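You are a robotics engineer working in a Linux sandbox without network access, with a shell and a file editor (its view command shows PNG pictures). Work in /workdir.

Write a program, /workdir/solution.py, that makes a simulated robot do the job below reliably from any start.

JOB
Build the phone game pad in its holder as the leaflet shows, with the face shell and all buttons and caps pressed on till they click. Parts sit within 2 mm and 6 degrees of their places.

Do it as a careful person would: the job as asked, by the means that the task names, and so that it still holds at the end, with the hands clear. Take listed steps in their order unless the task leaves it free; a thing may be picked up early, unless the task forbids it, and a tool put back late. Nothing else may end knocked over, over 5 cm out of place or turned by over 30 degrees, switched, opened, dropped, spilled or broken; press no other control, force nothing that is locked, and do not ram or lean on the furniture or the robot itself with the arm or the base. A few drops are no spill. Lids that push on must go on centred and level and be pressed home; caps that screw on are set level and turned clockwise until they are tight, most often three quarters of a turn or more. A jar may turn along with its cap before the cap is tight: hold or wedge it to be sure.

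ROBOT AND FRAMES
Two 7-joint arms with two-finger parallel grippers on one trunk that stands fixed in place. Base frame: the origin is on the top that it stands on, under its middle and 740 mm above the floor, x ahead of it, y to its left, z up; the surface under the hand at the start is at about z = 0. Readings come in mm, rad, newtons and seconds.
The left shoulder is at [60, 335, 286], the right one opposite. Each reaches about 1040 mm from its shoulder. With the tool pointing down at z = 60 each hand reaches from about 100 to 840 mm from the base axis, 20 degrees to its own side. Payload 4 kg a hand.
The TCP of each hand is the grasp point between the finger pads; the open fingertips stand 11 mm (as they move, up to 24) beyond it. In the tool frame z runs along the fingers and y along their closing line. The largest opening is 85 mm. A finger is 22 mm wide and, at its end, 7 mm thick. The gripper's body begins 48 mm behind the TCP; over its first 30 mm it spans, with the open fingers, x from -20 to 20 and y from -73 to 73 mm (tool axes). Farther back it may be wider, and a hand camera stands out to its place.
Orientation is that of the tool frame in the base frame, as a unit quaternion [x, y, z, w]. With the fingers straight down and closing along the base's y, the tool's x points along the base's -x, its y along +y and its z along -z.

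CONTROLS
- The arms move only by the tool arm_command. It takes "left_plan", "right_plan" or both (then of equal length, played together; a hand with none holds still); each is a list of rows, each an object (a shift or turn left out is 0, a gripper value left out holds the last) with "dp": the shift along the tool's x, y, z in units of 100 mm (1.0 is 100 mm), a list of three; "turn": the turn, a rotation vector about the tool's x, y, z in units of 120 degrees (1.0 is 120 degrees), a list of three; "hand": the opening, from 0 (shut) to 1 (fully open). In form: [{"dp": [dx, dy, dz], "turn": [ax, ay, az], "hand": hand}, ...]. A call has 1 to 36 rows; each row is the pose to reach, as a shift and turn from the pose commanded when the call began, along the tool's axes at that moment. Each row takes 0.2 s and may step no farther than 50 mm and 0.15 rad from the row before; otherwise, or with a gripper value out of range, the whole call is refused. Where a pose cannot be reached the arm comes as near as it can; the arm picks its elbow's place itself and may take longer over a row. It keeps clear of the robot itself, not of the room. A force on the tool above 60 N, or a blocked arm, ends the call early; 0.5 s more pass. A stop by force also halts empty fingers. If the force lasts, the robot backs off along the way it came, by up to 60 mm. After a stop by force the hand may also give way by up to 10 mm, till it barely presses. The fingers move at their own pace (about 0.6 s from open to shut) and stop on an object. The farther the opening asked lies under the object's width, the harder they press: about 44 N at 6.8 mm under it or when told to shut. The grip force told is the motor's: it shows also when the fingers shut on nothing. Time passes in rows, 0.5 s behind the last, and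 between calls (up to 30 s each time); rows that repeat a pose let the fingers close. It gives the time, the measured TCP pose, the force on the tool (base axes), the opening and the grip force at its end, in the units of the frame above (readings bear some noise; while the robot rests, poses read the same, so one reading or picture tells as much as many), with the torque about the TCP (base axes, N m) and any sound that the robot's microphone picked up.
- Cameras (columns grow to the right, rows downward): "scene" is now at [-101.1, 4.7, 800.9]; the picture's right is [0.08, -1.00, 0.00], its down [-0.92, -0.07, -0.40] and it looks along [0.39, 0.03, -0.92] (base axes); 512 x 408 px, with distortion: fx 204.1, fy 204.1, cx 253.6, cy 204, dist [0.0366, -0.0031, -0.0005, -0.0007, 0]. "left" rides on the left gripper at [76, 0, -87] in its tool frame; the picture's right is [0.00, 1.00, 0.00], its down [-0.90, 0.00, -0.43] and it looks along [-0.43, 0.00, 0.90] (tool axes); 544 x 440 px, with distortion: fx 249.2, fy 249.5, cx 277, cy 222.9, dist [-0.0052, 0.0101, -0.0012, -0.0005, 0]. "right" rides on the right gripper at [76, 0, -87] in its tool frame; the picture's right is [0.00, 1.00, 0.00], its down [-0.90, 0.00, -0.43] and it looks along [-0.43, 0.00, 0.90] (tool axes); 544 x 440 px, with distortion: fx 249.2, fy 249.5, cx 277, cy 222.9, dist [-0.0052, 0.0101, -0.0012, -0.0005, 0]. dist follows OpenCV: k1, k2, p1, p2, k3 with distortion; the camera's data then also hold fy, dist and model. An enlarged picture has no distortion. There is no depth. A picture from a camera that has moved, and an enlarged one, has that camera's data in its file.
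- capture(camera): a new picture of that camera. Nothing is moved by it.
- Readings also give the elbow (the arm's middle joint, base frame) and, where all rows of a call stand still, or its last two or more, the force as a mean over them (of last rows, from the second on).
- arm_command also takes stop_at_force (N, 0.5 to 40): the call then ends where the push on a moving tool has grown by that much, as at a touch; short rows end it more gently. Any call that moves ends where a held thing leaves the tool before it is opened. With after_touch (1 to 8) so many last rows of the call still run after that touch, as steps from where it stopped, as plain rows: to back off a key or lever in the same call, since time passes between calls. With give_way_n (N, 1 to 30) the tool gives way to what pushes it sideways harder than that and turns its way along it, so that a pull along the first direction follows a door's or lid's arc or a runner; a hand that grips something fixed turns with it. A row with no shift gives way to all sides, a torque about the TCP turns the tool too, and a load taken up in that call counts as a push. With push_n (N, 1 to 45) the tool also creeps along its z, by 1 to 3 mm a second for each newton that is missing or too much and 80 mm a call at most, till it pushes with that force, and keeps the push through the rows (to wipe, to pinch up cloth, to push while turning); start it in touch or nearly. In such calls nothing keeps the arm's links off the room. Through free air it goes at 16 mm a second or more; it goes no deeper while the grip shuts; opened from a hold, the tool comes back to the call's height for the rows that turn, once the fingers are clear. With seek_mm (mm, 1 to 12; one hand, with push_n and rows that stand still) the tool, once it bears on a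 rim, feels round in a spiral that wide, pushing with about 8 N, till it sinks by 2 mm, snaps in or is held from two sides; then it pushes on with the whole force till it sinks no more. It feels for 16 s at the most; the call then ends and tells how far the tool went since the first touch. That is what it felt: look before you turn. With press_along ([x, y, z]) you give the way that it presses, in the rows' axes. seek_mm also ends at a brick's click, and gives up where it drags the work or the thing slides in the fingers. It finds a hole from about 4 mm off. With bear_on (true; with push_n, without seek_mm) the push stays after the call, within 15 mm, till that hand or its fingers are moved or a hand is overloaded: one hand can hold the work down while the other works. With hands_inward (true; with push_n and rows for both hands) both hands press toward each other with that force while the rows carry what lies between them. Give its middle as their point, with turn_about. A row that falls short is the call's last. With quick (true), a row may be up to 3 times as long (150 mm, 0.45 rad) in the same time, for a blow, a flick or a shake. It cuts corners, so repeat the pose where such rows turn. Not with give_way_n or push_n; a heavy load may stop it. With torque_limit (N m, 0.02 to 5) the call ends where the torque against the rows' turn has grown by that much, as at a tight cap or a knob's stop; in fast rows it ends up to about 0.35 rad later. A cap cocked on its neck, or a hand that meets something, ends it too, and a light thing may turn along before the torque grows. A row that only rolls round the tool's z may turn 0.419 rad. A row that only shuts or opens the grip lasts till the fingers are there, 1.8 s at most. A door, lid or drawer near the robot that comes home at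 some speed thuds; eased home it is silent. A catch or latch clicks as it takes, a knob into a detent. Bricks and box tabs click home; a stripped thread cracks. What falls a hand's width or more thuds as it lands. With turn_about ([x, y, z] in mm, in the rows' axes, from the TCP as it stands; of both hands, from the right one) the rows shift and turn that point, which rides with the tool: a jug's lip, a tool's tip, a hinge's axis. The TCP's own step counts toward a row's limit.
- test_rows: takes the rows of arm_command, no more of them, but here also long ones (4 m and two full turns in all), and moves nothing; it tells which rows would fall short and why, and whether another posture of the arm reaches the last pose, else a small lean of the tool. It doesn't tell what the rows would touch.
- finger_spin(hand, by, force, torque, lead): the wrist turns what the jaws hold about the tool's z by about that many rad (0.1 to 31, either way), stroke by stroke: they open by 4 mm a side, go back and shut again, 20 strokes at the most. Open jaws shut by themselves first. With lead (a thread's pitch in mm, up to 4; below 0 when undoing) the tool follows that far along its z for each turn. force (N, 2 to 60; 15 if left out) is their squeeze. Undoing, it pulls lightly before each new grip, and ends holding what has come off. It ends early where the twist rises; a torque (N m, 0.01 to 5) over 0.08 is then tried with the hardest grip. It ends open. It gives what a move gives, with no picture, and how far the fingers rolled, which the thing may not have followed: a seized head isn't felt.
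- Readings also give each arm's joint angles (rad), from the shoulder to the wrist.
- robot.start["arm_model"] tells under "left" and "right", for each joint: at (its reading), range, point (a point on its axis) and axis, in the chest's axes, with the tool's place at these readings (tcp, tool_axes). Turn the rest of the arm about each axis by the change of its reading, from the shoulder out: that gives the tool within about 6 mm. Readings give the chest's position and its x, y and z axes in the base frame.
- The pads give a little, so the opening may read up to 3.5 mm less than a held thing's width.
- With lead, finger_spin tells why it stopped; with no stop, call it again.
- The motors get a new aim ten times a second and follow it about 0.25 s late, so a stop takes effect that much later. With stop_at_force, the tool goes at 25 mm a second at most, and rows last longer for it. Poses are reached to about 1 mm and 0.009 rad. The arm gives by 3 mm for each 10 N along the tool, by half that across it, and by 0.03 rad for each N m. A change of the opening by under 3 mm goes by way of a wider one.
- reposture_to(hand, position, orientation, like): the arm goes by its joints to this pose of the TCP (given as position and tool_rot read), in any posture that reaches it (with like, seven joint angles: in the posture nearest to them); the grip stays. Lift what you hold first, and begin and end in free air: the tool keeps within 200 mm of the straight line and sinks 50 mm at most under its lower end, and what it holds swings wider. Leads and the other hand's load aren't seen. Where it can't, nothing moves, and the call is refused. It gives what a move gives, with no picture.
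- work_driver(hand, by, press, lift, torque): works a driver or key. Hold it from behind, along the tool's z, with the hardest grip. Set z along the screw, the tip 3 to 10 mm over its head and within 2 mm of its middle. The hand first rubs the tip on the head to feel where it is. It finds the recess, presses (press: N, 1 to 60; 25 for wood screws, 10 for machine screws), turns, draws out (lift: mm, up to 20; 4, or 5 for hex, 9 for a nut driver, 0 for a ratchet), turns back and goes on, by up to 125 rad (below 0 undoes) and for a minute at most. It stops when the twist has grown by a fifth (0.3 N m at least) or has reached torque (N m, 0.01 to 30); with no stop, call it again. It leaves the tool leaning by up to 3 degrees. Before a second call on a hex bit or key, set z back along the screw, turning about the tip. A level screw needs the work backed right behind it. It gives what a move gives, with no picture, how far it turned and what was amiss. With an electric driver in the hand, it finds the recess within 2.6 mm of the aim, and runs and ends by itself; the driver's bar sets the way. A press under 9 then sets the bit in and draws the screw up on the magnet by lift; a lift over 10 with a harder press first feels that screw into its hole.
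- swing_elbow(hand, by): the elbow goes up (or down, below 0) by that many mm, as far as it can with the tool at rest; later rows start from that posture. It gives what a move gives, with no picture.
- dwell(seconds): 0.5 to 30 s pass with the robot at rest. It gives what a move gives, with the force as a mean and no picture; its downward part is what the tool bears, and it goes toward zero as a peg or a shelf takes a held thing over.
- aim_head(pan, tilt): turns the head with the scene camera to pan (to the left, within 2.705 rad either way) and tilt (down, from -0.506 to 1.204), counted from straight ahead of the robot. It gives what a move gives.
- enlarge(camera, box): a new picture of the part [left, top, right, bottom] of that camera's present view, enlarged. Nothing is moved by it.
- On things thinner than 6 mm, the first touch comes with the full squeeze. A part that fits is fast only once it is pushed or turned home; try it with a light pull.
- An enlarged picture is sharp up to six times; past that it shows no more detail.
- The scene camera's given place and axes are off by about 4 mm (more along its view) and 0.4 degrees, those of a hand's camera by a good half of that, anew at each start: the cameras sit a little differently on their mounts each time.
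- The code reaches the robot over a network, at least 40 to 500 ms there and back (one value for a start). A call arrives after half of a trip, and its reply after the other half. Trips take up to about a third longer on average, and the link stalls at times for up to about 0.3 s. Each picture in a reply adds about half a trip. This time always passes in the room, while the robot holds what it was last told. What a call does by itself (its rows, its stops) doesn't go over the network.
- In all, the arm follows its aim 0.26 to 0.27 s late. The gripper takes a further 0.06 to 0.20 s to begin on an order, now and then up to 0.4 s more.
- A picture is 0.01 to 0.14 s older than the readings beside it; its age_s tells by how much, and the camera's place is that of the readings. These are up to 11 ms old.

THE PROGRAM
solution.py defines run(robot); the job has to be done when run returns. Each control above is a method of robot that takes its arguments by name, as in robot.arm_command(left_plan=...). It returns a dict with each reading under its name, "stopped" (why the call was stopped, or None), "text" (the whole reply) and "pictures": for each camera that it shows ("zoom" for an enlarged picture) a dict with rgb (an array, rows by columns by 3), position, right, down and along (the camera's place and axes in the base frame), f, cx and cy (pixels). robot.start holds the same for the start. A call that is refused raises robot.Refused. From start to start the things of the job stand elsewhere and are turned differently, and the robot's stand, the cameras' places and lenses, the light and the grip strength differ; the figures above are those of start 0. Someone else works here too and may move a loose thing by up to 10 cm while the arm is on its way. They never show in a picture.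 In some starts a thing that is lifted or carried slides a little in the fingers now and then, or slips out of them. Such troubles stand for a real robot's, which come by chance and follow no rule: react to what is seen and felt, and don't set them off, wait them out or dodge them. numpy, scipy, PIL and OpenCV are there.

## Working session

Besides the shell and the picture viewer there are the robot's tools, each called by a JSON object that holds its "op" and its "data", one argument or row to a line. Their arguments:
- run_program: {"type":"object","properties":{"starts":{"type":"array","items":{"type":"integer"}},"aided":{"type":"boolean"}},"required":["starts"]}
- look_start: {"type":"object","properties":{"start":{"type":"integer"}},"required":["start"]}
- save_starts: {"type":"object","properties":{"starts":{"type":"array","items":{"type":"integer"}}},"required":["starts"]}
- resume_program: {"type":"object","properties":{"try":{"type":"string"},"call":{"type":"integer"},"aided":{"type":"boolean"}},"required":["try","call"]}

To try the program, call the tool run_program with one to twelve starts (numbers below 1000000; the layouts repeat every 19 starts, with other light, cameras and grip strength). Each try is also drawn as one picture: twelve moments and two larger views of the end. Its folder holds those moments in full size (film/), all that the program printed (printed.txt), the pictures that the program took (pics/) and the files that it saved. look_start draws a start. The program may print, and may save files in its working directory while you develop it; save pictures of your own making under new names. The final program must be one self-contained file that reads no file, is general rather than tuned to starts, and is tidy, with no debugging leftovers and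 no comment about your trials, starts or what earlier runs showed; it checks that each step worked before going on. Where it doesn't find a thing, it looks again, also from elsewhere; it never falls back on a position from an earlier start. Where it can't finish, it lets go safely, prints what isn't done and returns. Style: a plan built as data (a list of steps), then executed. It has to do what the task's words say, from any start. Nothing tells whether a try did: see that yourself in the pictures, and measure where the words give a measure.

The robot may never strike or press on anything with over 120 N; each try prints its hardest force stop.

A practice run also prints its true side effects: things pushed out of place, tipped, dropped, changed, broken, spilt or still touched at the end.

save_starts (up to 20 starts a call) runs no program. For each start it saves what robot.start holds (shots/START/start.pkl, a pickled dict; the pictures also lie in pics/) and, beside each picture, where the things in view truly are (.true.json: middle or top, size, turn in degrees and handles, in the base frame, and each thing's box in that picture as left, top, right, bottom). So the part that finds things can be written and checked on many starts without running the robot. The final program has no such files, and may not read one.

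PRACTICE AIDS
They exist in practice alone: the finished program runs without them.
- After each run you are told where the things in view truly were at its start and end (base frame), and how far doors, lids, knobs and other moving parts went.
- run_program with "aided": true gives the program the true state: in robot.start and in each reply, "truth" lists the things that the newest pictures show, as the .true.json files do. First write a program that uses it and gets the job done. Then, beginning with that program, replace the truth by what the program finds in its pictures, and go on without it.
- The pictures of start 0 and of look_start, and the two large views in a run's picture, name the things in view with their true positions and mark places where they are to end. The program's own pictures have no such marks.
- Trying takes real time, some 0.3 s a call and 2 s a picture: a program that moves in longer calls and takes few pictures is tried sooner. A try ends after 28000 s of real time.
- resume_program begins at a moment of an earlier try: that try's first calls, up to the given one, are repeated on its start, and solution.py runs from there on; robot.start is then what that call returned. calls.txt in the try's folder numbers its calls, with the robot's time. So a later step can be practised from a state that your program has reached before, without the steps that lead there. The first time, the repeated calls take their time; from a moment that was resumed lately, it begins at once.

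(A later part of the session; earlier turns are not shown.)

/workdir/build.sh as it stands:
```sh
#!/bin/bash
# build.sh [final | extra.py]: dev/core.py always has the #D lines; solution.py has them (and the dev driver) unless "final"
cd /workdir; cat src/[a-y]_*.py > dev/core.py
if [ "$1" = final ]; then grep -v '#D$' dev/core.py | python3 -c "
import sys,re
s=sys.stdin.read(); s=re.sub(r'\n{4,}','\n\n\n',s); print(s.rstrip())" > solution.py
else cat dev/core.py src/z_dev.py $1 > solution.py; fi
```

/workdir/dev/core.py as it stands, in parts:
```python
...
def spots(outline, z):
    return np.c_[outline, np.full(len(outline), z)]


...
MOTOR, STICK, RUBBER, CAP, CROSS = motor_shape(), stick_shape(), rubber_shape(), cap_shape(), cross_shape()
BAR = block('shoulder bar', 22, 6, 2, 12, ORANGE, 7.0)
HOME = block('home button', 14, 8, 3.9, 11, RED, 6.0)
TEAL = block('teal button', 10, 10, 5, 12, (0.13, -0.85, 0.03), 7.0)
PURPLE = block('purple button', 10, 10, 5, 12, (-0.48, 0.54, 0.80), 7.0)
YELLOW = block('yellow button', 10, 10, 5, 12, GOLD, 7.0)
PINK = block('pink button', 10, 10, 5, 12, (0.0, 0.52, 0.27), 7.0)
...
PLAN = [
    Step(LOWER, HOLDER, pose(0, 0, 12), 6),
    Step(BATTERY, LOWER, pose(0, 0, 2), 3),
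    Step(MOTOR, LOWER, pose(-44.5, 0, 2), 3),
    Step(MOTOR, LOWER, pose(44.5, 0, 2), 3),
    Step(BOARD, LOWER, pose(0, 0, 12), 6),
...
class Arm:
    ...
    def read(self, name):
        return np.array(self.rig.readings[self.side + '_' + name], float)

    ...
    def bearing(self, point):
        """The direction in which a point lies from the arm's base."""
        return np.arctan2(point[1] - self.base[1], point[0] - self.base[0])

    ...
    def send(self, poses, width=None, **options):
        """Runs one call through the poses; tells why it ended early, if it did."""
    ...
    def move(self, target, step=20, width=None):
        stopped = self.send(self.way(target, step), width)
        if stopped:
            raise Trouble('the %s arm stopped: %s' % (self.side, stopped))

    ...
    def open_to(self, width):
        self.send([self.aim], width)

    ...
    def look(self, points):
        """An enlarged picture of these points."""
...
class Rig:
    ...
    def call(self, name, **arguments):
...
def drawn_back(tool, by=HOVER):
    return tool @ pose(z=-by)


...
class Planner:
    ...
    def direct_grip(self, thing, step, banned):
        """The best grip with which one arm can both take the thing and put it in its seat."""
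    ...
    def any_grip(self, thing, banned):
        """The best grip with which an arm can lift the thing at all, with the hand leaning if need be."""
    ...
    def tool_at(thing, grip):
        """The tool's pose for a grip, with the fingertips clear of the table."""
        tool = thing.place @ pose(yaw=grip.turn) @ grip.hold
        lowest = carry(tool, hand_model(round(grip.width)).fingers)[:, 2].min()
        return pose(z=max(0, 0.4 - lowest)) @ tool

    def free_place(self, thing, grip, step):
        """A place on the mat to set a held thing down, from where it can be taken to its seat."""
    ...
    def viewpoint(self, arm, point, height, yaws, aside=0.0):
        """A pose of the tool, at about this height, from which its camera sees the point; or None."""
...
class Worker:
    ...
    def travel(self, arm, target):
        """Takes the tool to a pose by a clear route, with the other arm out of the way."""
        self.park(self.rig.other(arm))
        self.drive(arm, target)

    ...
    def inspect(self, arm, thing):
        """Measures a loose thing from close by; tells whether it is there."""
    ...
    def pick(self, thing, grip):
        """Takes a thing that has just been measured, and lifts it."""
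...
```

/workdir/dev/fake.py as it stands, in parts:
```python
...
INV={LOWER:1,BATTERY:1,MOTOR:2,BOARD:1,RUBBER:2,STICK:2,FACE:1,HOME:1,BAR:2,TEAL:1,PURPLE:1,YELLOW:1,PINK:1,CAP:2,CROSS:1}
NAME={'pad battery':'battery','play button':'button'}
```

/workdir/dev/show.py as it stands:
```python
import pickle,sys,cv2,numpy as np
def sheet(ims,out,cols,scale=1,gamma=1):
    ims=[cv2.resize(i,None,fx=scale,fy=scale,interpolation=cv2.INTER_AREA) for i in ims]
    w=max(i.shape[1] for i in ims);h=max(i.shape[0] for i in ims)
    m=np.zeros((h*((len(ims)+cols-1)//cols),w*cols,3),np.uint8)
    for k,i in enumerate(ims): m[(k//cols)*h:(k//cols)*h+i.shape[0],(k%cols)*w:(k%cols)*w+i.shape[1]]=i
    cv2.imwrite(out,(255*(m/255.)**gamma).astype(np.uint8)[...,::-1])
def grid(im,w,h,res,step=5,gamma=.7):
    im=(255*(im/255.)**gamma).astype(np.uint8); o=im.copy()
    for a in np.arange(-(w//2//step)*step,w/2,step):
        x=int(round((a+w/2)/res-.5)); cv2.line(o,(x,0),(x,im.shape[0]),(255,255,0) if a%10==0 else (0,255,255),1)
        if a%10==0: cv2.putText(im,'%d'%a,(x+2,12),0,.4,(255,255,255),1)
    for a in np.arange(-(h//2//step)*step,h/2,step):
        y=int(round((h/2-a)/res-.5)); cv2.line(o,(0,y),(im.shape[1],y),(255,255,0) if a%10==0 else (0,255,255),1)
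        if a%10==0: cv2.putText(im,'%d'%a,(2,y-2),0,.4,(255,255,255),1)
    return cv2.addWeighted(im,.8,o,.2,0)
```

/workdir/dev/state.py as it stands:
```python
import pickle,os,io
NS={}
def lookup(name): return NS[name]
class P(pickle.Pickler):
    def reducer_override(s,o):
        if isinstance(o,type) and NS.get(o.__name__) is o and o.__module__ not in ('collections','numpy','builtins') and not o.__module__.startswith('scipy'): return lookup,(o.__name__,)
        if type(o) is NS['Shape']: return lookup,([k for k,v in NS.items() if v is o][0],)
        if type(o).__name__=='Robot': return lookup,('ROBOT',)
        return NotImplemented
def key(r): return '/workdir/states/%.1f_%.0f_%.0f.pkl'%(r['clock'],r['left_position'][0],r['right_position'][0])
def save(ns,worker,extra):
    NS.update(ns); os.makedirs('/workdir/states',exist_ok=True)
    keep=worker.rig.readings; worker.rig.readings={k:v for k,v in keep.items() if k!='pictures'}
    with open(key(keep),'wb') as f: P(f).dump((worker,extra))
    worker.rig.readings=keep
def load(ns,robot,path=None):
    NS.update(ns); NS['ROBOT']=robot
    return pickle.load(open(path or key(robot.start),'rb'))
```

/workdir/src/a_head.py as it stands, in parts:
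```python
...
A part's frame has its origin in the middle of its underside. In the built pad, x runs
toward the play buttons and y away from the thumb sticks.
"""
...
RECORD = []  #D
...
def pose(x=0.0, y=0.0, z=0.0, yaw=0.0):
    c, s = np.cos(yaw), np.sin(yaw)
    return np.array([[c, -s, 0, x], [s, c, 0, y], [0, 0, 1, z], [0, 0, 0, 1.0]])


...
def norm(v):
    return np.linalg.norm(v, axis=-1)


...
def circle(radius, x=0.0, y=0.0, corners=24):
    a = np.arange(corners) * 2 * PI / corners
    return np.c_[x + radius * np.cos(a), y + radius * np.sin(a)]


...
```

```bash
cd /workdir; sed -e "s/{'stopped in row [0-9]* ([a-z]* hand)': \"the force on the tool changed by as much as was asked; the commanded pose now lies on the row's line, as far along as the tool got\"/{/" runs/012_start0/printed.txt | grep -v '>> {}' | grep -v "recognise\|  grip \|at grip" | cut -c1-170 | sed -n '1,3p;26,260p'
```

```text
  right calibrated [-0.19 -0.75] [-1.32  0.57  0.96  0.37 -2.2   5.11] [301.94  38.23] -90.12 0.12
  left calibrated [-1.02 -0.19] [ 0.1  -0.09  0.87 -2.03  2.06  0.74] [302.03  38.16] -89.90 0.14
  head [-6.39 25.64  0.17 26.13 13.73 -9.68] 0.10
  thumb cap [ 206. -477.    0.] 0.00
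--- 0 lower shell 118.9 call 56
  inspect 14 lower shell [147.59 111.91   0.  ] -144.19 moved 5.68 share 0.83
  inspect 15 lower shell [147.5  111.62   0.  ] -144.22 moved 0.29 share 0.85
  shut 59.90 25.2 [ 1.1 -0.6 -0.1] [ 0.15  0.13 -0.21  0.18 -0.18  0.03]
  in hand 16 [-0.07 -0.37  0.   -0.    0.   -0.33] share 0.75 width 59.90
  in hand 17 [ 0.43  0.02  0.   -0.   -0.    0.05] share 0.79 width 59.90
  over seat [-0.28  0.26 -8.8   0.08 -0.08  0.04]
  in seat True [-0.58  0.56 -0.2   0.08 -0.08  0.04] [-0.5  0.8  0.1]
  placed 18 [ 0.37  0.32  0.    0.    0.   -0.06] 0.83
--- 1 battery 161.1 call 86
  inspect 19 battery [461.63 546.11   0.  ] -171.89 moved 3.32 share 0.89
  shut 28.00 25.6 [1.3 0.5 0.8] [ 0.05  0.12 -0.37  0.    0.   -0.02]
  in hand 20 [-0.43 -0.3  -0.    0.    0.   -0.06] share 0.64 width 28.00
  in hand 21 [ 0.13  0.36 -0.    0.    0.    0.25] share 0.85 width 28.00
  over seat [ 0.26  0.65 -4.8  -0.08  0.08 -0.12]
  in seat True [-0.04 -0.05  0.1   0.24  0.08  0.44] [ 0.4 -0.1  0.5]
  placed 22 [-0.15 -0.22  0.    0.    0.   -0.15] 0.96
--- 2 rumble motor 205.8 call 116
  inspect 23 rumble motor [541.   331.16   0.  ] -36.43 moved 6.13 share 0.93
  inspect 24 rumble motor [540.92 331.02   0.  ] -36.30 moved 0.16 share 0.90
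  shut 12.00 26.0 [-0.2 -0.2  0.4] [-0.05  1.13 -0.3   0.2  -0.15 -0.04]
  in hand 25 [ 0.03  0.1   0.   -0.    0.    0.47] share 0.87 width 12.00
  in hand 26 [-0.24 -0.18 -0.   -0.   -0.    0.66] share 0.89 width 12.00
  over seat [ 0.14 -0.11 -5.    0.11  0.   -0.31]
  in seat True [-0.56 -0.41 -0.5   0.23  0.   -0.31] [ 0.1 -0.2  0.9]
  placed 27 [-0.31 -0.5   0.    0.    0.    0.1 ] 0.78
--- 3 rumble motor 245.3 call 147
  inspect 28 rumble motor [437.75 478.19   0.  ] -131.18 moved 2.49 share 0.88
  shut 12.20 25.7 [-0.3 -0.1  0.5] [ 0.61 -0.15 -0.2  -0.15 -0.07  0.04]
  in hand 29 [ 0.02  0.31 -0.   -0.   -0.    0.49] share 0.92 width 12.20
  >> stopped stopped (left hand): the held thing left the tool; the commanded pose is now the measured one
TROUBLE the left arm stopped: stopped (left hand): the held thing left the tool; the commanded pose is now the measured one
  inspect 30 rumble motor [447.93 192.25   0.  ] -108.89 moved 2.73 share 0.91
  shut 11.80 26.8 [-0.2 -0.3 -0.4] [ 0.11 -0.2   0.9  -0.22  0.04  0.33]
  in hand 31 [-0.06  0.06  0.   -0.    0.    0.06] share 0.88 width 11.80
  in hand 32 [ 0.2  -0.1  -0.   -0.    0.    0.56] share 0.93 width 11.80
  over seat [-0.09  0.19 -5.6   0.   -0.34 -0.42]
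  in seat True [ 0.31 -0.01 -1.7   0.   -0.34 -0.42] [-0.7 -0.6  0.6]
  placed 33 [-0.41  0.12  0.    0.    0.   -0.27] 0.79
--- 4 circuit board 330.0 call 218
  inspect 34 circuit board [365.75 258.3   11.  ] -118.71 moved 0.78 share 0.90
  shut 54.90 25.2 [0.4 0.1 0.4] [-1.08 -0.5  -0.3  -0.1  -0.06 -0.05]
  in hand 35 [-0.33 -0.29  0.    0.    0.   -0.13] share 0.80 width 54.90
  in hand 36 [-0.15 -0.28  0.    0.    0.   -0.21] share 0.86 width 54.90
  over seat [ 0.19  0.05 -8.    0.   -0.16  0.12]
  in seat True [ 0.49  0.25 -0.9   0.    0.   -0.37] [-0.3 -1.   0.1]
  placed 37 [0.5  0.52 0.   0.   0.   0.58] 0.75
--- 5 contact rubber 366.9 call 249
  inspect 38 contact rubber [309.49 406.17  11.  ] 0.00 moved 1.19 share 1.00
  shut 31.90 21.1 [-0.6  0.2  0. ] [-0.68  0.16 -0.34  0.23 -0.03  0.06]
  in hand 39 [-0.81  0.24  0.   -0.    0.    0.  ] share 0.73 width 31.90
  in hand 40 [-0.6   0.14 -0.   -0.    0.    0.  ] share 0.88 width 31.90
  over seat [ 0.33 -0.05 -7.   -0.09  0.07 -0.07]
  in seat True [ 0.09  0.09 -0.3  -0.09  0.07 -0.07] [ 0.  -0.2 -0.7]
  placed 41 [ 0.36  0.13  0.    0.    0.   -0.  ] 1.00
--- 6 contact rubber 402.1 call 278
  inspect 42 contact rubber [339.51 462.84  11.  ] 0.00 moved 1.32 share 0.99
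  shut 32.80 25.9 [-0.2 -1.2 -0.4] [ 0.18 -0.5   0.46 -0.22  0.06  0.02]
  in hand 43 [-0.16 -0.13  0.    0.    0.   -0.  ] share 0.89 width 32.80
  in hand 44 [-0.7  -0.27 -0.    0.    0.    0.  ] share 0.92 width 32.80
  over seat [ 0.67  0.33 -7.2   0.39 -0.13 -0.09]
  in seat True [-0.3   0.58 -1.9  -0.16  0.02 -0.09] [ 0.6 -0.6  0.8]
  placed 45 [-0.33 -0.78  0.    0.    0.   -0.  ] 0.96
--- 7 stick module 438.5 call 308
  inspect 46 stick module [484.57 -20.95   0.  ] 35.64 moved 4.45 share 0.99
  shut 16.00 24.9 [-0.7  0.  -0.5] [-0.22 -0.05  0.3   0.05  0.36 -0.36]
  in hand 47 [-0.09  0.18 -0.    0.   -0.   -0.57] share 0.91 width 16.00
  in hand 48 [-0.2   0.   -0.   -0.    0.   -0.38] share 0.96 width 16.00
  over seat [-0.06  0.01 -5.1  -0.    0.32 -0.08]
  in seat True [ 0.34  0.32 -1.1  -0.    0.32 -0.08] [ 0.4 -0.9 -0.3]
  placed 49 [0.07 0.38 0.   0.   0.   0.62] 0.99
--- 8 stick module 477.4 call 334
  inspect 50 stick module [469.07 392.08   0.  ] -25.60 moved 4.20 share 0.95
  shut 15.90 28.3 [ 0.3 -0.1  0.3] [-0.16  0.05  0.   -0.05 -0.22  0.06]
  in hand 51 [ 0.04 -0.08  0.   -0.   -0.    0.55] share 0.98 width 15.90
  in hand 52 [ 0.02 -0.06 -0.   -0.   -0.    0.27] share 0.95 width 15.90
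  over seat [ 0.22 -0.29 -4.6  -0.24 -0.08  0.21]
  in seat True [-0.07 -0.59 -2.3  -0.24 -0.08  0.21] [-0.2 -0.1  1.3]
  placed 53 [-0.59 -0.02  0.    0.    0.    1.1 ] 0.96
--- 9 face shell 512.8 call 361
  inspect 54 face shell [ 265.29 -238.27    0.  ] 34.12 moved 2.70 share 0.98
  shut 60.10 26.4 [ 0.4 -0.5 -0.3] [-0.13  0.19 -0.11 -0.26 -0.32 -0.07]
  in hand 55 [-0.05 -0.12 -0.    0.    0.    0.11] share 0.86 width 60.10
  in hand 56 [-0.15 -0.19 -0.    0.   -0.   -0.05] share 0.85 width 60.10
  over seat [  0.02  -0.25 -13.     0.     0.     0.2 ]
  in seat True [ 0.32  0.25 -1.2  -0.08 -0.08  0.2 ] [-0.5 -0.3  1.6]
  press 3 [ 0.39 -0.65 -1.5 ] [ 0.8 -0.3  0.7]
  >> {'heard': 'snap', 'stopped in row 6 (left hand)': "the force on the tool changed by as much as was asked; the commanded pose now lies on the row's line, as far along
  press 6 [ 0.19 -0.05 -0.2 ] [-0.5  0.6  0.7]
  press 10 [ 0.59 -0.35 -0.2 ] [-0.6 -0.1  1.5]
  press 15 [ 0.99 -0.45 -0.4 ] [ 0.1 -0.4  1.8]
  press 25 [ 0.89 -0.95  0.  ] [-0.7  2.1 16.8]
  placed 57 [-0.82 -0.28  0.    0.    0.   -0.38] 0.88
--- 10 home button 569.3 call 395
  inspect 58 home button [411.72 -47.05   0.  ] -41.56 moved 2.94 share 0.99
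  shut 8.20 36.8 [-0.5 -0.4  0.9] [-0.46 -0.33 -0.4  -0.28  0.23  0.02]
  in hand 59 [ 0.45  0.25  0.    0.    0.   -0.08] share 0.96 width 8.20
  in hand 60 [ 0.47 -0.35 -0.    0.   -0.    1.79] share 0.99 width 8.20
  over seat [ -0.42  -0.42 -10.1    0.16  -0.     0.14]
  in seat False [-0.62  0.28 -3.3   0.    0.16  0.14] [ 0.3 -0.1  0.3]
  >> {'heard': 'snap', 'stopped in row 9 (left hand)': "the force on the tool changed by as much as was asked; the commanded pose now lies on the row's line, as far along
  press 3 [ 0.13  0.47 -1.6 ] [-0.6  0.1  1. ]
  press 6 [ 0.13  0.57 -1.6 ] [-0.4  0.3  0.9]
  press 10 [ 0.43  0.47 -1.6 ] [-0.5 -0.3  0. ]
  press 15 [-0.37  1.37 -1.6 ] [ 0.2 -0.4  2.6]
  press 25 [ 0.42  0.17 -1.  ] [-3.5  3.1 17.6]
  placed 61 [ 0.21  0.16  0.    0.    0.   -0.17] 0.76
--- 11 shoulder bar 619.6 call 435
  inspect 62 shoulder bar [399.07  88.35   0.  ] 78.60 moved 1.26 share 0.90
  shut 6.30 42.8 [-0.6 -0.5  0.4] [ 0.04 -0.04 -0.1   0.11 -0.5  -0.12]
  in hand 63 [-0.15 -0.03  0.   -0.   -0.   -0.02] share 0.98 width 6.30
  in hand 64 [-0.51  0.07  0.    0.   -0.    0.23] share 0.99 width 6.30
  over seat [  0.73   0.27 -10.3   -0.08   0.08  -0.02]
  >> {'heard': 'snap'}
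  in seat False [ 0.62 -0.63 -1.9  -0.16  0.   -0.02] [0.8 0.3 1.3]
  >> {'heard': 'pop'}
  >> {'heard': 'snap', 'stopped in row 10 (left hand)': "the force on the tool changed by as much as was asked; the commanded pose now lies on the row's line, as far alon
  press 3 [-0.13 -0.13 -1.  ] [ 0.2 -0.1  2.1]
  press 6 [-0.03 -0.43 -0.9 ] [-0.6 -0.1  0.4]
  press 10 [-0.03 -0.43 -0.9 ] [-0.3  0.1  1.4]
  press 15 [-0.13  0.27 -0.9 ] [1.5 0.6 2. ]
  press 25 [ 0.57  0.07 -0.3 ] [-1.3  4.1 16.4]
  placed 65 [ 0.69 -0.29  0.    0.    0.    0.04] 0.85
--- 12 shoulder bar 669.4 call 478
  inspect 66 shoulder bar [ 390.36 -384.49    0.  ] -1.69 moved 5.53 share 0.98
  shut 6.50 42.7 [-0.6 -0.1  0. ] [ 0.04  0.01  0.   -0.23  0.    0.14]
  in hand 67 [-0.57 -0.14  0.    0.   -0.   -0.1 ] share 0.99 width 6.50
  in hand 68 [-0.23 -0.61 -0.   -0.   -0.   -0.15] share 0.99 width 6.50
  over seat [  0.1   -0.36 -10.5   -0.08  -0.24  -0.07]
  in seat True [ 0.01  0.54 -6.3  -0.   -0.16 -0.07] [-0.6 -1.   1.6]
  >> {, 'heard': 'snap'}
  press 3 [ 0.14 -0.06 -1.1 ] [ 0.   0.5 -0.4]
  press 6 [ 0.34 -0.06 -1.1 ] [-0.1  0.4  0.9]
  press 10 [ 0.53 -0.46 -1.  ] [-0.1 -0.5  2.3]
  press 15 [-0.15  0.95 -0.9 ] [-1.3 -0.7  2.7]
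  press 25 [ 0.54  0.64 -0.4 ] [-0.3 -2.9 16. ]
  placed 69 [ 0.86 -0.17  0.    0.    0.    1.04] 0.92
--- 13 purple button 723.5 call 519
  inspect 70 purple button [ 273.14 -117.46    0.  ] 0.00 moved 1.40 share 0.97
  shut 10.00 28.7 [0.3 0.5 0.1] [ 0.57  0.01 -0.7   0.    0.    0.18]
  in hand 71 [ 0.49  0.02  0.    0.    0.   -0.  ] share 0.80 width 10.00
  in hand 72 [ 0.59 -0.59  0.    0.   -0.   -0.  ] share 0.99 width 10.00
  over seat [ -0.25  -0.19 -10.6    0.     0.     0.08]
  in seat False [-0.64  0.13 -2.7   0.    0.    0.08] [ 0.1 -0.3  0.3]
  >> {, 'heard': 'snap'}
  press 3 [ 0.09 -0.92 -1.7 ] [-0.6 -0.6  0.1]
  press 6 [ 0.55 -0.28 -1.6 ] [ 0.7 -0.1  0.4]
  press 10 [ 0.24 -0.68 -1.5 ] [ 0.1 -1.1  1.4]
  press 15 [-0.03 -0.85 -1.5 ] [ 0.9 -0.7  2.6]
  press 25 [ 0.31 -0.97 -1.  ] [-1.7 -0.8 16.8]
  placed 73 [ 1.27 -1.69  0.    0.    0.   -0.  ] 0.80
--- 14 teal button 772.3 call 558
  inspect 74 teal button [476.74  44.17   0.  ] 0.00 moved 4.38 share 0.95
  shut 9.70 28.6 [0.3 0.5 0. ] [-0.44 -0.83 -0.2   0.   -0.11  0.  ]
  in hand 75 [-0.08 -0.37 -0.   -0.   -0.   -0.  ] share 0.91 width 9.70
  in hand 76 [-0.1  -0.26  0.    0.    0.   -0.  ] share 0.93 width 9.70
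  over seat [ -0.23  -0.15 -10.5    0.11  -0.04   0.2 ]
  in seat False [ 0.54 -0.51 -2.3   0.11 -0.04  0.2 ] [ 0.6 -0.5  1.7]
  >> {'heard': 'snap', 'stopped in row 9 (left hand)': "the force on the tool changed by as much as was asked; the commanded pose now lies on the row's line, as far along
  press 3 [ 0.89 -0.16 -2.1 ] [-0.5  0.1 -1. ]
  press 6 [ 0.74 -0.02 -1.7 ] [-0.8  0.1  1.1]
  press 10 [ 0.53 -0.23 -1.7 ] [-0.6  1.5  1.5]
  press 15 [ 0.75  0.13 -1.7 ] [-0.8  0.1  2.3]
  press 25 [ 0.39  0.2  -1.2 ] [ 0.2  0.8 14.8]
  placed 77 [-0.71 -1.24  0.    0.    0.    0.  ] 0.72
--- 15 pink button 825.9 call 598
  inspect 78 pink button [ 346.22 -396.42    0.  ] 0.00 moved 4.73 share 0.95
  shut 10.00 26.1 [-1.   0.3 -0.3] [-0.48  0.19 -0.2   0.11 -0.01  0.06]
  in hand 79 [-0.42 -0.08  0.   -0.   -0.   -0.  ] share 0.90 width 10.00
  in hand 80 [-0.08  0.18  0.   -0.   -0.   -0.  ] share 0.97 width 10.00
  over seat [  0.05   0.3  -10.    -0.11  -0.04  -0.08]
  in seat False [ 0.19 -0.41 -3.1  -0.11 -0.04 -0.08] [-0.7 -0.4  0. ]
  >> {, 'heard': 'snap'}
  press 3 [ 0.11  0.4  -1.5 ] [-0.2  0.1  1.4]
  press 6 [ 0.04  0.48 -1.5 ] [ 0.2 -0.7  1.1]
  press 10 [-0.03  0.41 -1.5 ] [-0.8 -0.6  2.1]
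  press 15 [-0.67  0.77 -1.5 ] [-1.1 -0.5  2.2]
  press 25 [-0.31  0.69 -1.  ] [-2.4 -5.4 17.2]
  placed 81 [ 0.95 -0.12  0.    0.    0.   -0.  ] 0.86
--- 16 yellow button 875.8 call 634
  inspect 82 yellow button [ 352.79 -362.56    0.  ] 0.00 moved 4.34 share 0.99
  shut 9.80 28.6 [-0.5 -0.7  0.5] [-0.39 -0.52 -0.1  -0.11 -0.03 -0.02]
  in hand 83 [-0.3  -0.48  0.    0.   -0.   -0.  ] share 0.93 width 9.80
  in hand 84 [-0.28 -0.29 -0.    0.   -0.    0.  ] share 0.94 width 9.80
  over seat [  0.49   0.43 -10.7   -0.08   0.08   0.09]
  in seat False [ 0.29  0.03 -2.3  -0.08 -0.4  -0.4 ] [ 0.  -0.2  1.6]
  >> {, 'heard': 'snap'}
  press 3 [-0.4   0.28 -1.7 ] [-0.7 -0.4 -0.8]
  press 6 [-0.29  0.68 -1.4 ] [-0.4 -0.2  1.6]
  press 10 [-0.19  0.78 -1.4 ] [0.5 0.1 0.9]
  press 15 [-0.59  0.88 -1.4 ] [-0.2  0.6  1.6]
  press 25 [-0.79  0.68 -0.8 ] [-1.3 -2.4 17.8]
  placed 85 [ 1.84 -0.45  0.    0.    0.   -0.  ] 0.88
--- 17 direction cross 925.7 call 673
  inspect 86 direction cross [447.57 -93.09   0.  ] 23.72 moved 4.35 share 0.98
  shut 24.70 25.8 [ 0.2 -0.4 -0.7] [-0.07 -0.07  0.6  -0.13  0.22 -0.11]
  in hand 87 [-0.18  0.   -0.    0.   -0.    0.05] share 1.00 width 24.70
  in hand 88 [-0.48  0.09  0.   -0.   -0.   -0.03] share 1.00 width 24.70
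  over seat [  0.63  -0.39 -10.8    0.     0.     0.12]
  >> {'heard': 'snap', 'stopped in row 9 (left hand)': "the force on the tool changed by as much as was asked; the commanded pose now lies on the row's line, as far along
  in seat True [ 0.43  0.62 -1.5  -0.11  0.    0.12] [0.2 0.  0.3]
  press 3 [ 0.35 -0.88 -1.5 ] [0.  0.6 0.7]
  press 6 [ 0.45 -0.59 -1.5 ] [0.1 0.3 0.7]
  press 10 [ 0.45 -0.69 -1.4 ] [0.3 0.2 1.8]
  press 15 [-0.05 -0.38 -1.4 ] [-0.1 -0.1  0.9]
  press 25 [ 0.26 -0.08 -0.9 ] [-2.1  4.8 18.6]
  placed 89 [ 0.79 -0.7   0.    0.    0.    0.06] 0.99
--- 18 thumb cap 978.9 call 711
  inspect 90 thumb cap [ 312.77 -383.47    0.  ] 0.00 moved 3.66 share 0.97
  shut 17.10 21.0 [-0.1 -0.1  0.5] [-0.55 -0.23  0.1  -0.01 -0.11  0.06]
  in hand 91 [-0.91 -0.01  0.    0.    0.   -0.  ] share 1.00 width 17.10
  in hand 92 [-0.74  0.06  0.    0.   -0.   -0.  ] share 1.00 width 17.10
  over seat [  0.05  -0.35 -10.4   -0.14  -0.21   0.11]
  >> {, 'heard': 'snap'}
  in seat True [ 0.07 -0.13 -1.3  -0.14 -0.21  0.11] [-1.  -0.2  0.9]
  press 3 [ 0.68 -0.34 -2.6 ] [-0.5  0.1  1.3]
  press 6 [ 0.76 -0.39 -2.5 ] [1.  0.4 1.2]
  press 10 [ 0.66  0.02 -2.5 ] [-0.1 -0.5  3.2]
  press 15 [ 0.74 -0.03 -2.5 ] [ 0.5 -0.5  2.5]
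  press 25 [ 1.1  -0.01 -1.5 ] [-0.6 -1.8 12.6]
  placed 93 [ 1.1  -0.59  0.    0.    0.   -0.  ] 1.00
--- 19 thumb cap 1032.3 call 749
  explore [143.5 501.5   5. ] ['thumb cap']
  explore [ 131.5 -470.5    5. ] ['thumb cap']
  inspect 96 thumb cap [ 205.11 -476.51    0.  ] 0.00 moved 0.76 share 0.83
  shut 17.40 21.3 [ 0.1 -0.5 -0.1] [-0.21  0.29 -0.22  0.23  0.07 -0.03]
  in hand 97 [-1.16 -0.11  0.31 -0.   -0.    0.  ] share 0.95 width 17.40
  set down [ 271.5 -140.5    0. ]
  inspect 98 thumb cap [ 272.29 -140.7     0.  ] -0.03 moved 1.10 share 0.79
  shut 17.70 21.0 [ 0.4 -1.4  0.4] [-0.3  -0.09 -0.7  -0.32  0.   -0.51]
  in hand 99 [-1.16 -0.14  0.   -0.    0.   -0.  ] share 1.00 width 17.70
  in hand 100 [-1.52 -0.01  0.    0.   -0.   -0.  ] share 1.00 width 17.70
  over seat [  0.35  -0.02 -11.1   -0.34   0.12   0.06]
  >> {, 'heard': 'snap'}
```

View /workdir/runs/012_start0/film.png

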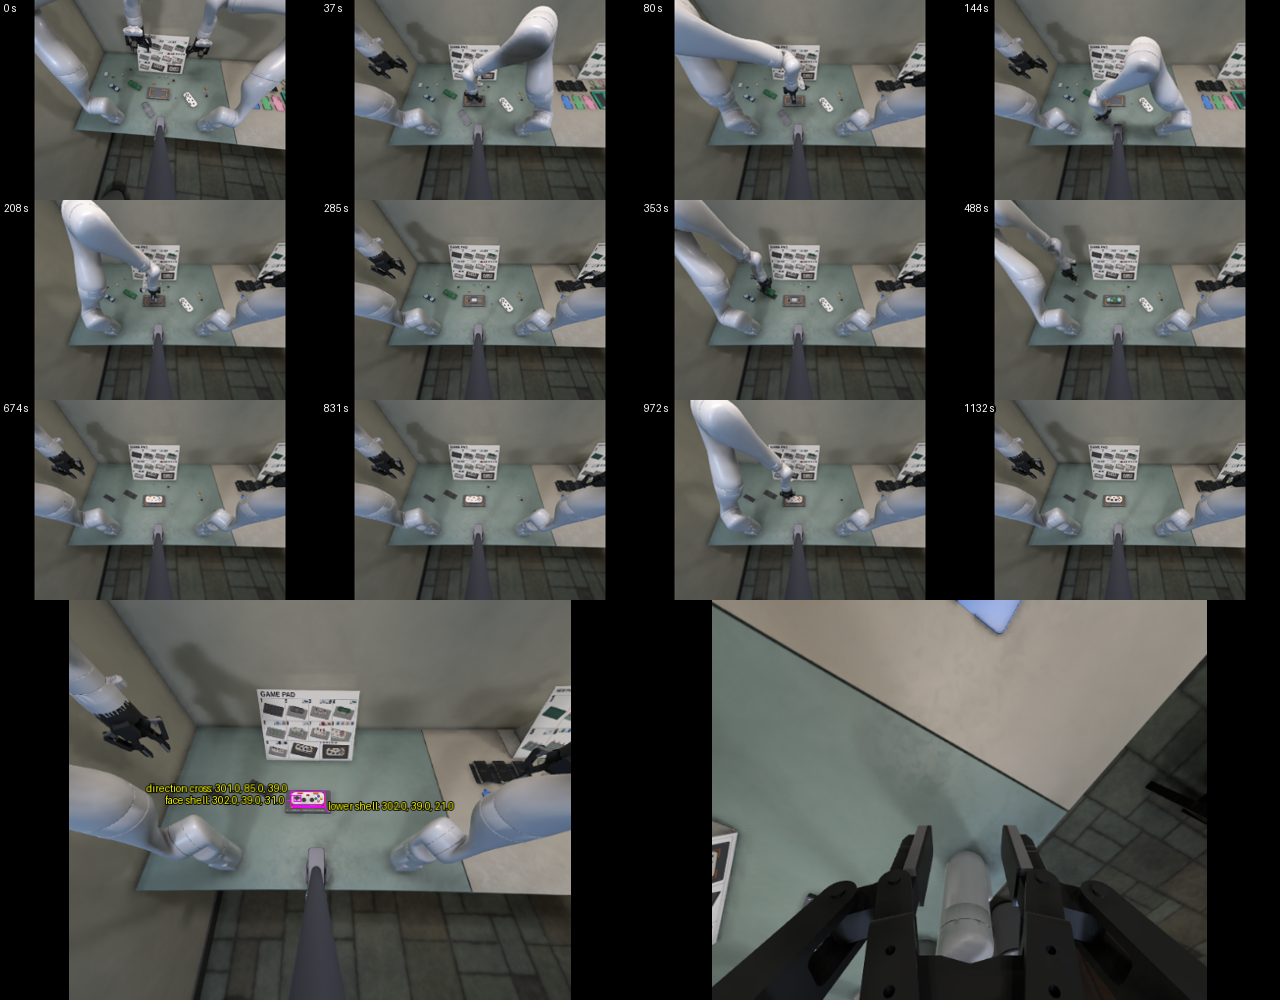

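```bash
cd /workdir && python3 dev/rec.py 012 -r 57 58 62 70 82 86 90 85 101 2>&1 | tail -3
```

```text
    r=R[k]; v=view_of(r); im=(255*(v.rgb/255.)**0.8).astype(np.uint8)
      ~^^^
IndexError: list index out of range
```

View /workdir/tmp/rec.png

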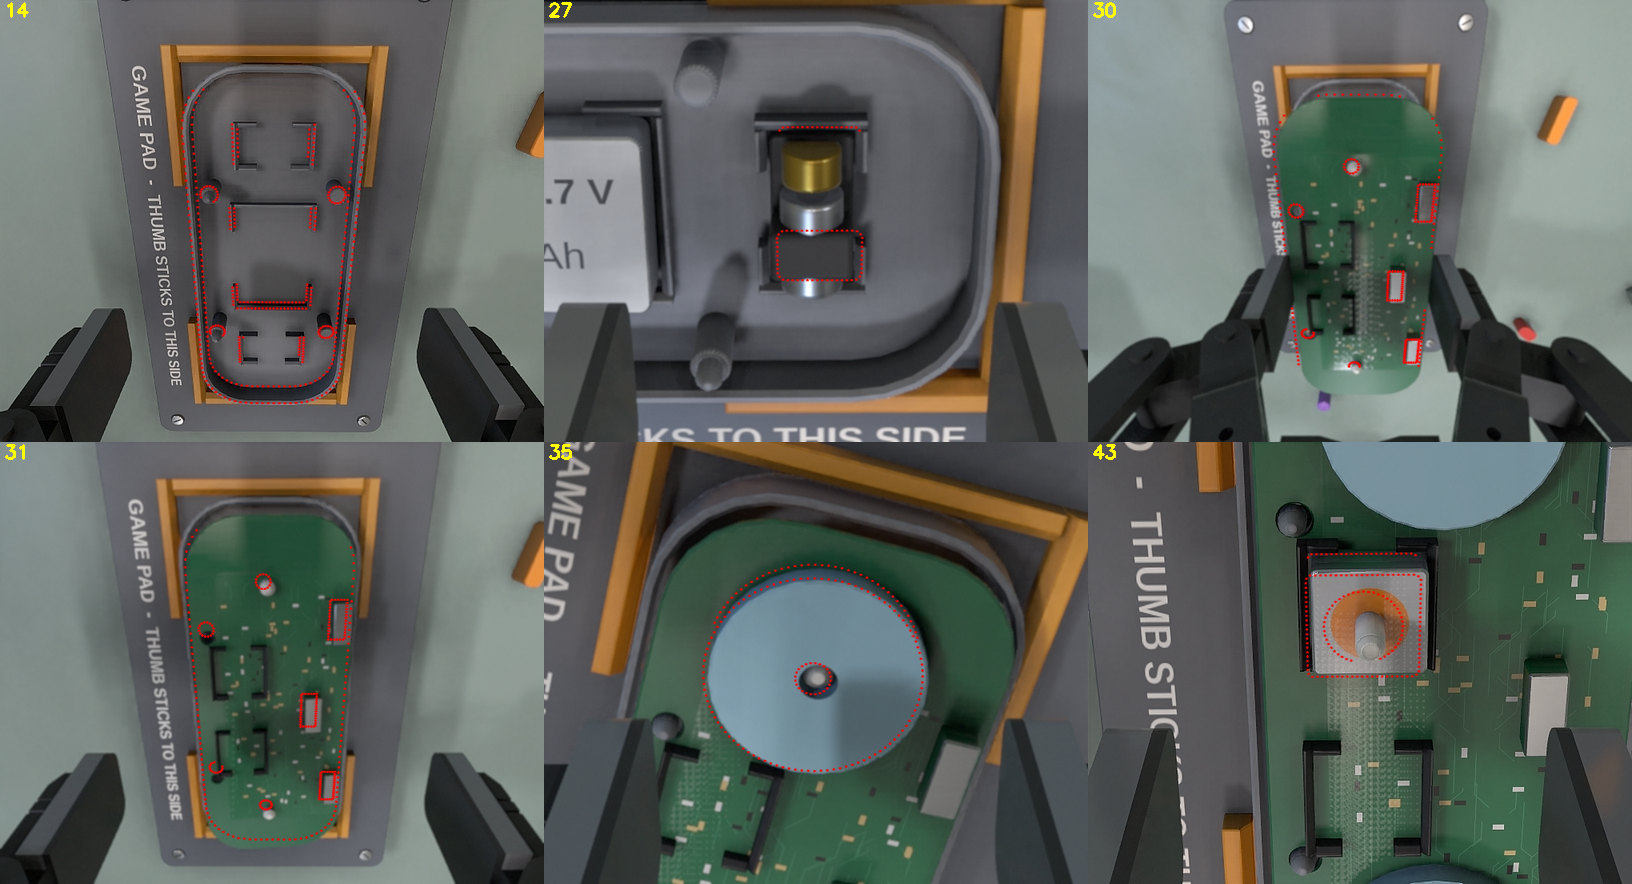

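```bash
cd /workdir && python3 dev/rec.py 012_start0 -r 57 58 62 70 82 86 90 85 101 2>&1 | tail -3
```

```text
(no output)
```

View /workdir/tmp/rec.png

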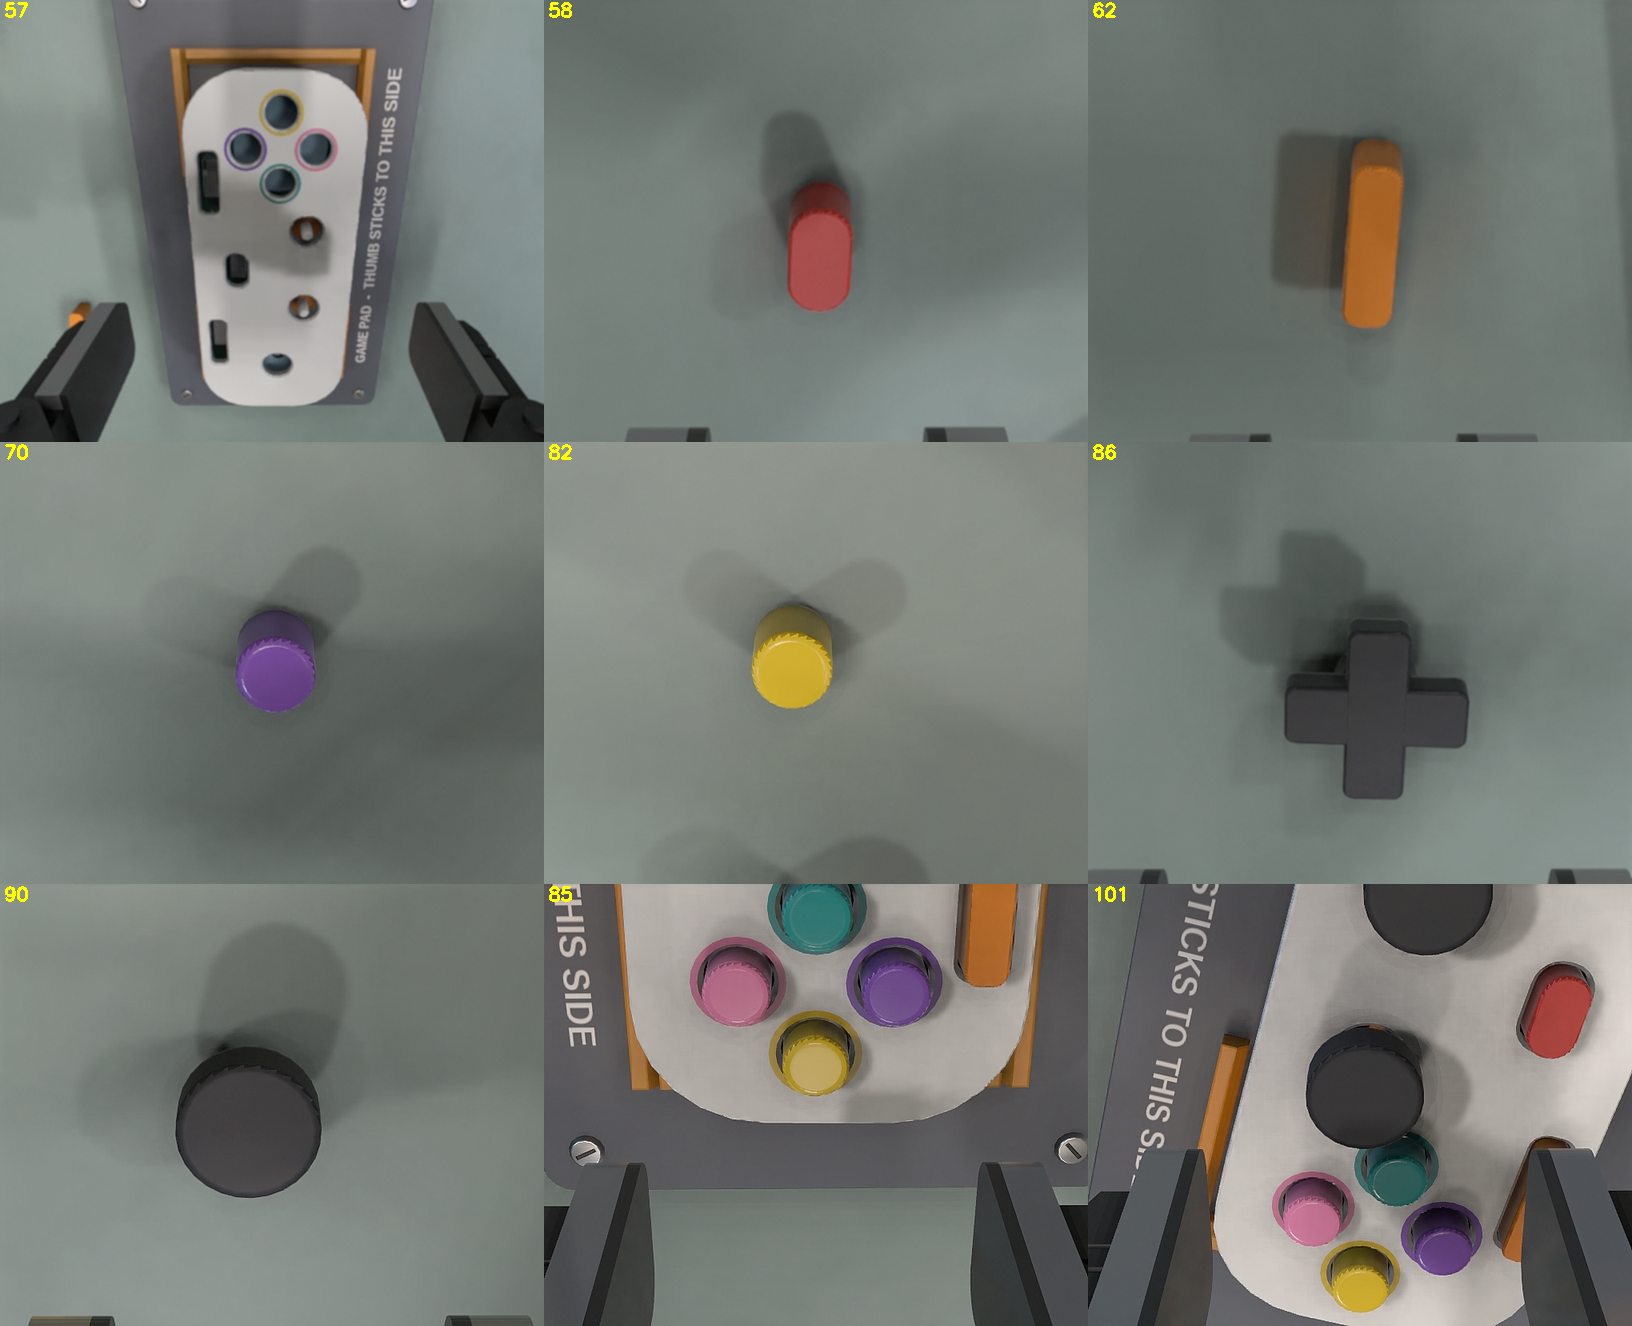

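```bash
cd /workdir && cat > tmp/exp_drop.py <<'E'


def experiment(w, first):
    import pickle
    rig, table, pl = w.rig, w.table, w.planner
    NAME = {'battery': 'pad battery'}
    out = []
    steps = {s.shape: s for s in PLAN}
    todo = [t for t in table.loose if t.shape in (HOME, BAR, TEAL, PURPLE, YELLOW, PINK, CROSS, CAP, STICK)]
    rng = np.random.default_rng(1)
    for n, thing in enumerate(todo):
        step = steps[thing.shape]
        try:
            grip = pl.direct_grip(thing, step, []) or pl.any_grip(thing, [])
            arm = grip.arm
            w.travel(arm, drawn_back(pl.tool_at(thing, grip)))
            arm.open_to(grip.opening)
            w.inspect(arm, thing)
            w.pick(thing, grip)
            thing, grip = w.held
            place = pl.free_place(thing, grip, step)
            tool = place @ grip.hold
            a = rng.uniform(0, 6.28); d = np.array([np.cos(a), np.sin(a)])
            high = (60, 25)[n % 2]
            w.travel(arm, drawn_back(pose(*(-d * 60)) @ tool))
            arm.move(pose(*(-d * 60), high) @ tool)
            rows = [pose(*(d * s), high) @ tool for s in (-45, -20, 5, 30, 55, 60)]
            arm.send(rows, grip.width + 12)
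            w.held = None
            rig.call('dwell', seconds=2)
            name = 'play button' if thing.shape in (TEAL, PURPLE, YELLOW, PINK) else thing.shape.name
            arm.move(drawn_back(arm.tool, 40))
            arm.open_to(85)
            p = place[:3, 3]
            w.travel(arm, pl.viewpoint(arm, p, 150, arm.bearing(p) + np.array([0, 1, -1, 2])))
            tr = rig.call('capture', camera=arm.side)['truth']
            others = [t.place[:2, 3] for t in table.loose if t is not thing]
            key = lambda t: [v for k, v in t.items() if k in ('middle', 'top')][0]
            c = [t for t in tr if t['name'] == name and min(norm(np.array(key(t)[:2]) - o) for o in others) > 7]
            print('DROP', thing.shape.name, high, p, c)
            p = np.array(key(min(c, key=lambda t: norm(np.array(key(t)) - p))), float)
            thing.place = pose(*p[:2])
            for yaws in ([0, 0.5, -0.5], [2.0, -2.0, 1.5]):
                tool = pl.viewpoint(arm, p, 70, arm.bearing(p) + np.array(yaws))
                w.travel(arm, tool)
                arm.look(spots(circle(22, *p[:2]), 5))
                out.append((thing.shape.name, high, p, len(RECORD) - 1))
                print('   view', len(RECORD) - 1)
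        except Exception as e:
            print('ERR', repr(e))
            if w.held:
                w.held[1].arm.open_to(50); w.held = None
    pickle.dump(out, open('drops.pkl', 'wb'))
E
./build.sh tmp/exp_drop.py; ls states | head -30; sed -n 55,57p runs/012_start0/calls.txt; head -c 700 shots/0/pics/*left.true.json
```

```text
1032.3_311_289.pkl
118.9_312_130.pkl
161.1_312_302.pkl
205.8_302_205.pkl
245.3_302_205.pkl
330.0_303_205.pkl
366.9_303_205.pkl
402.1_298_205.pkl
438.5_299_205.pkl
477.4_312_289.pkl
512.8_291_205.pkl
569.3_302_205.pkl
619.6_315_205.pkl
669.4_325_205.pkl
723.5_312_322.pkl
772.3_312_309.pkl
825.9_299_205.pkl
87.3_336_205.pkl
875.8_312_286.pkl
925.7_312_298.pkl
978.9_302_206.pkl
55 118.9 s reposture_to
56 119.0 s enlarge
57 121.2 s reposture_to
{"time_s": 0.0, "things": [{"name": "lower shell", "centre": [148.0, 112.0, 9.0], "size": [140.0, 60.0, 18.0], "yaw": -144.0, "tilt": 0, "foot_top_z": [0.0, 18.0]}, {"name": "pad battery", "centre": [462.0, 546.0, 4.0], "size": [42.0, 28.0, 8.0], "yaw": -172.0, "tilt": 0, "foot_top_z": [0.0, 9.0], "box": [490, 160, 517, 187]}, {"name": "circuit board", "centre": [366.0, 258.0, 14.0], "size": [135.0, 55.0, 7.0], "yaw": -119.0, "tilt": 0, "foot_top_z": [11.0, 18.0], "box": [296, 73, 382, 147]}, {"name": "rumble motor", "centre": [541.0, 331.0, 5.0], "size": [12.0, 24.0, 10.0], "yaw": -36.0, "tilt": 0, "foot_top_z": [0.0, 10.0], "box": [361, 211, 375, 222]}, {"name": "stick module", "centre": [
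```

```bash
cd /workdir && sed -i "s/key = lambda t: .*/key = lambda t: t['centre']/" tmp/exp_drop.py && ./build.sh tmp/exp_drop.py
```

```text
(no output)
```

{"op": "resume_program", "data": {
  "try": "012_start0",
  "call": 55,
  "aided": true
}}

```text
start 0: the program crashed; ended at 118 s after 0 calls; force stops 0; side effects: none; picture: runs/013_start0/film.png
truly, at the start (base frame, mm): lower shell middle [148.0, 112.0, 9.0], turned -144.0 degrees; pad battery middle [462.0, 546.0, 4.0], turned -172.0 degrees; circuit board middle [366.0, 258.0, 14.0], turned -119.0 degrees; rumble motor middle [541.0, 331.0, 5.0], turned -36.0 degrees; stick module middle [484.0, -21.0, 8.0], turned -55.0 degrees; contact rubber middle [340.0, 463.0, 14.0], turned -118.0 degrees; rumble motor middle [438.0, 478.0, 5.0], turned -131.0 degrees; stick module middle [469.0, 392.0, 8.0], turned -26.0 degrees; contact rubber middle [310.0, 406.0, 14.0], turned -118.0 degrees; face shell middle [265.0, -238.0, 8.0], turned 34.0 degrees; shoulder bar middle [399.0, 89.0, 6.0], turned 78.0 degrees; shoulder bar middle [390.0, -385.0, 6.0], turned -3.0 degrees; direction cross middle [448.0, -93.0, 7.0], turned -157.0 degrees; home button middle [412.0, -47.0, 6.0], turned 139.0 degrees; play button middle [273.0, -118.0, 6.0], turned 44.0 degrees; play button middle [353.0, -363.0, 6.0], turned -5.0 degrees
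truly, at the end (base frame, mm): lower shell middle [148.0, 112.0, 9.0], turned -144.0 degrees; pad battery middle [462.0, 546.0, 4.0], turned -172.0 degrees; circuit board middle [366.0, 258.0, 14.0], turned -119.0 degrees; rumble motor middle [541.0, 331.0, 5.0], turned -36.0 degrees; stick module middle [484.0, -21.0, 8.0], turned -55.0 degrees; contact rubber middle [340.0, 463.0, 14.0], turned -118.0 degrees; rumble motor middle [438.0, 478.0, 5.0], turned -131.0 degrees; stick module middle [469.0, 392.0, 8.0], turned -26.0 degrees; contact rubber middle [310.0, 406.0, 14.0], turned -118.0 degrees; face shell middle [265.0, -238.0, 8.0], turned 34.0 degrees; shoulder bar middle [399.0, 89.0, 6.0], turned 78.0 degrees; thumb cap middle [313.0, -384.0, 7.0], turned -179.0 degrees; shoulder bar middle [390.0, -385.0, 6.0], turned -3.0 degrees; thumb cap middle [206.0, -476.0, 7.0], turned -129.0 degrees; direction cross middle [448.0, -93.0, 7.0], turned -157.0 degrees; home button middle [412.0, -47.0, 6.0], turned 139.0 degrees
Traceback (most recent call last):
  File "solution.py", line 1507, in run
    worker, first = state.load(globals(), robot)
                    ~~~~~~~~~~^^^^^^^^^^^^^^^^^^
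  File "/workdir/dev/state.py", line 18, in load
    return pickle.load(open(path or key(robot.start),'rb'))
                       ~~~~^^^^^^^^^^^^^^^^^^^^^^^^^^^^^^^
FileNotFoundError: [Errno 2] No such file or directory: '/workdir/states/118.2_311_130.pkl'
```

```bash
cd /workdir && python3 - <<'E'
s=open('dev/state.py').read()
s=s.replace("def key(r): return '/workdir/states/%.1f_%.0f_%.0f.pkl'%(r['clock'],r['left_position'][0],r['right_position'][0])","def key(r): return open('/workdir/dev/resume.txt').read().strip()")
s=s.replace("with open(key(keep),'wb') as f","with open('state%s.pkl'%extra,'wb') as f").replace("; os.makedirs('/workdir/states',exist_ok=True)","")
open('dev/state.py','w').write(s)
E
echo /workdir/states/118.9_312_130.pkl > dev/resume.txt
```

```text
(no output)
```

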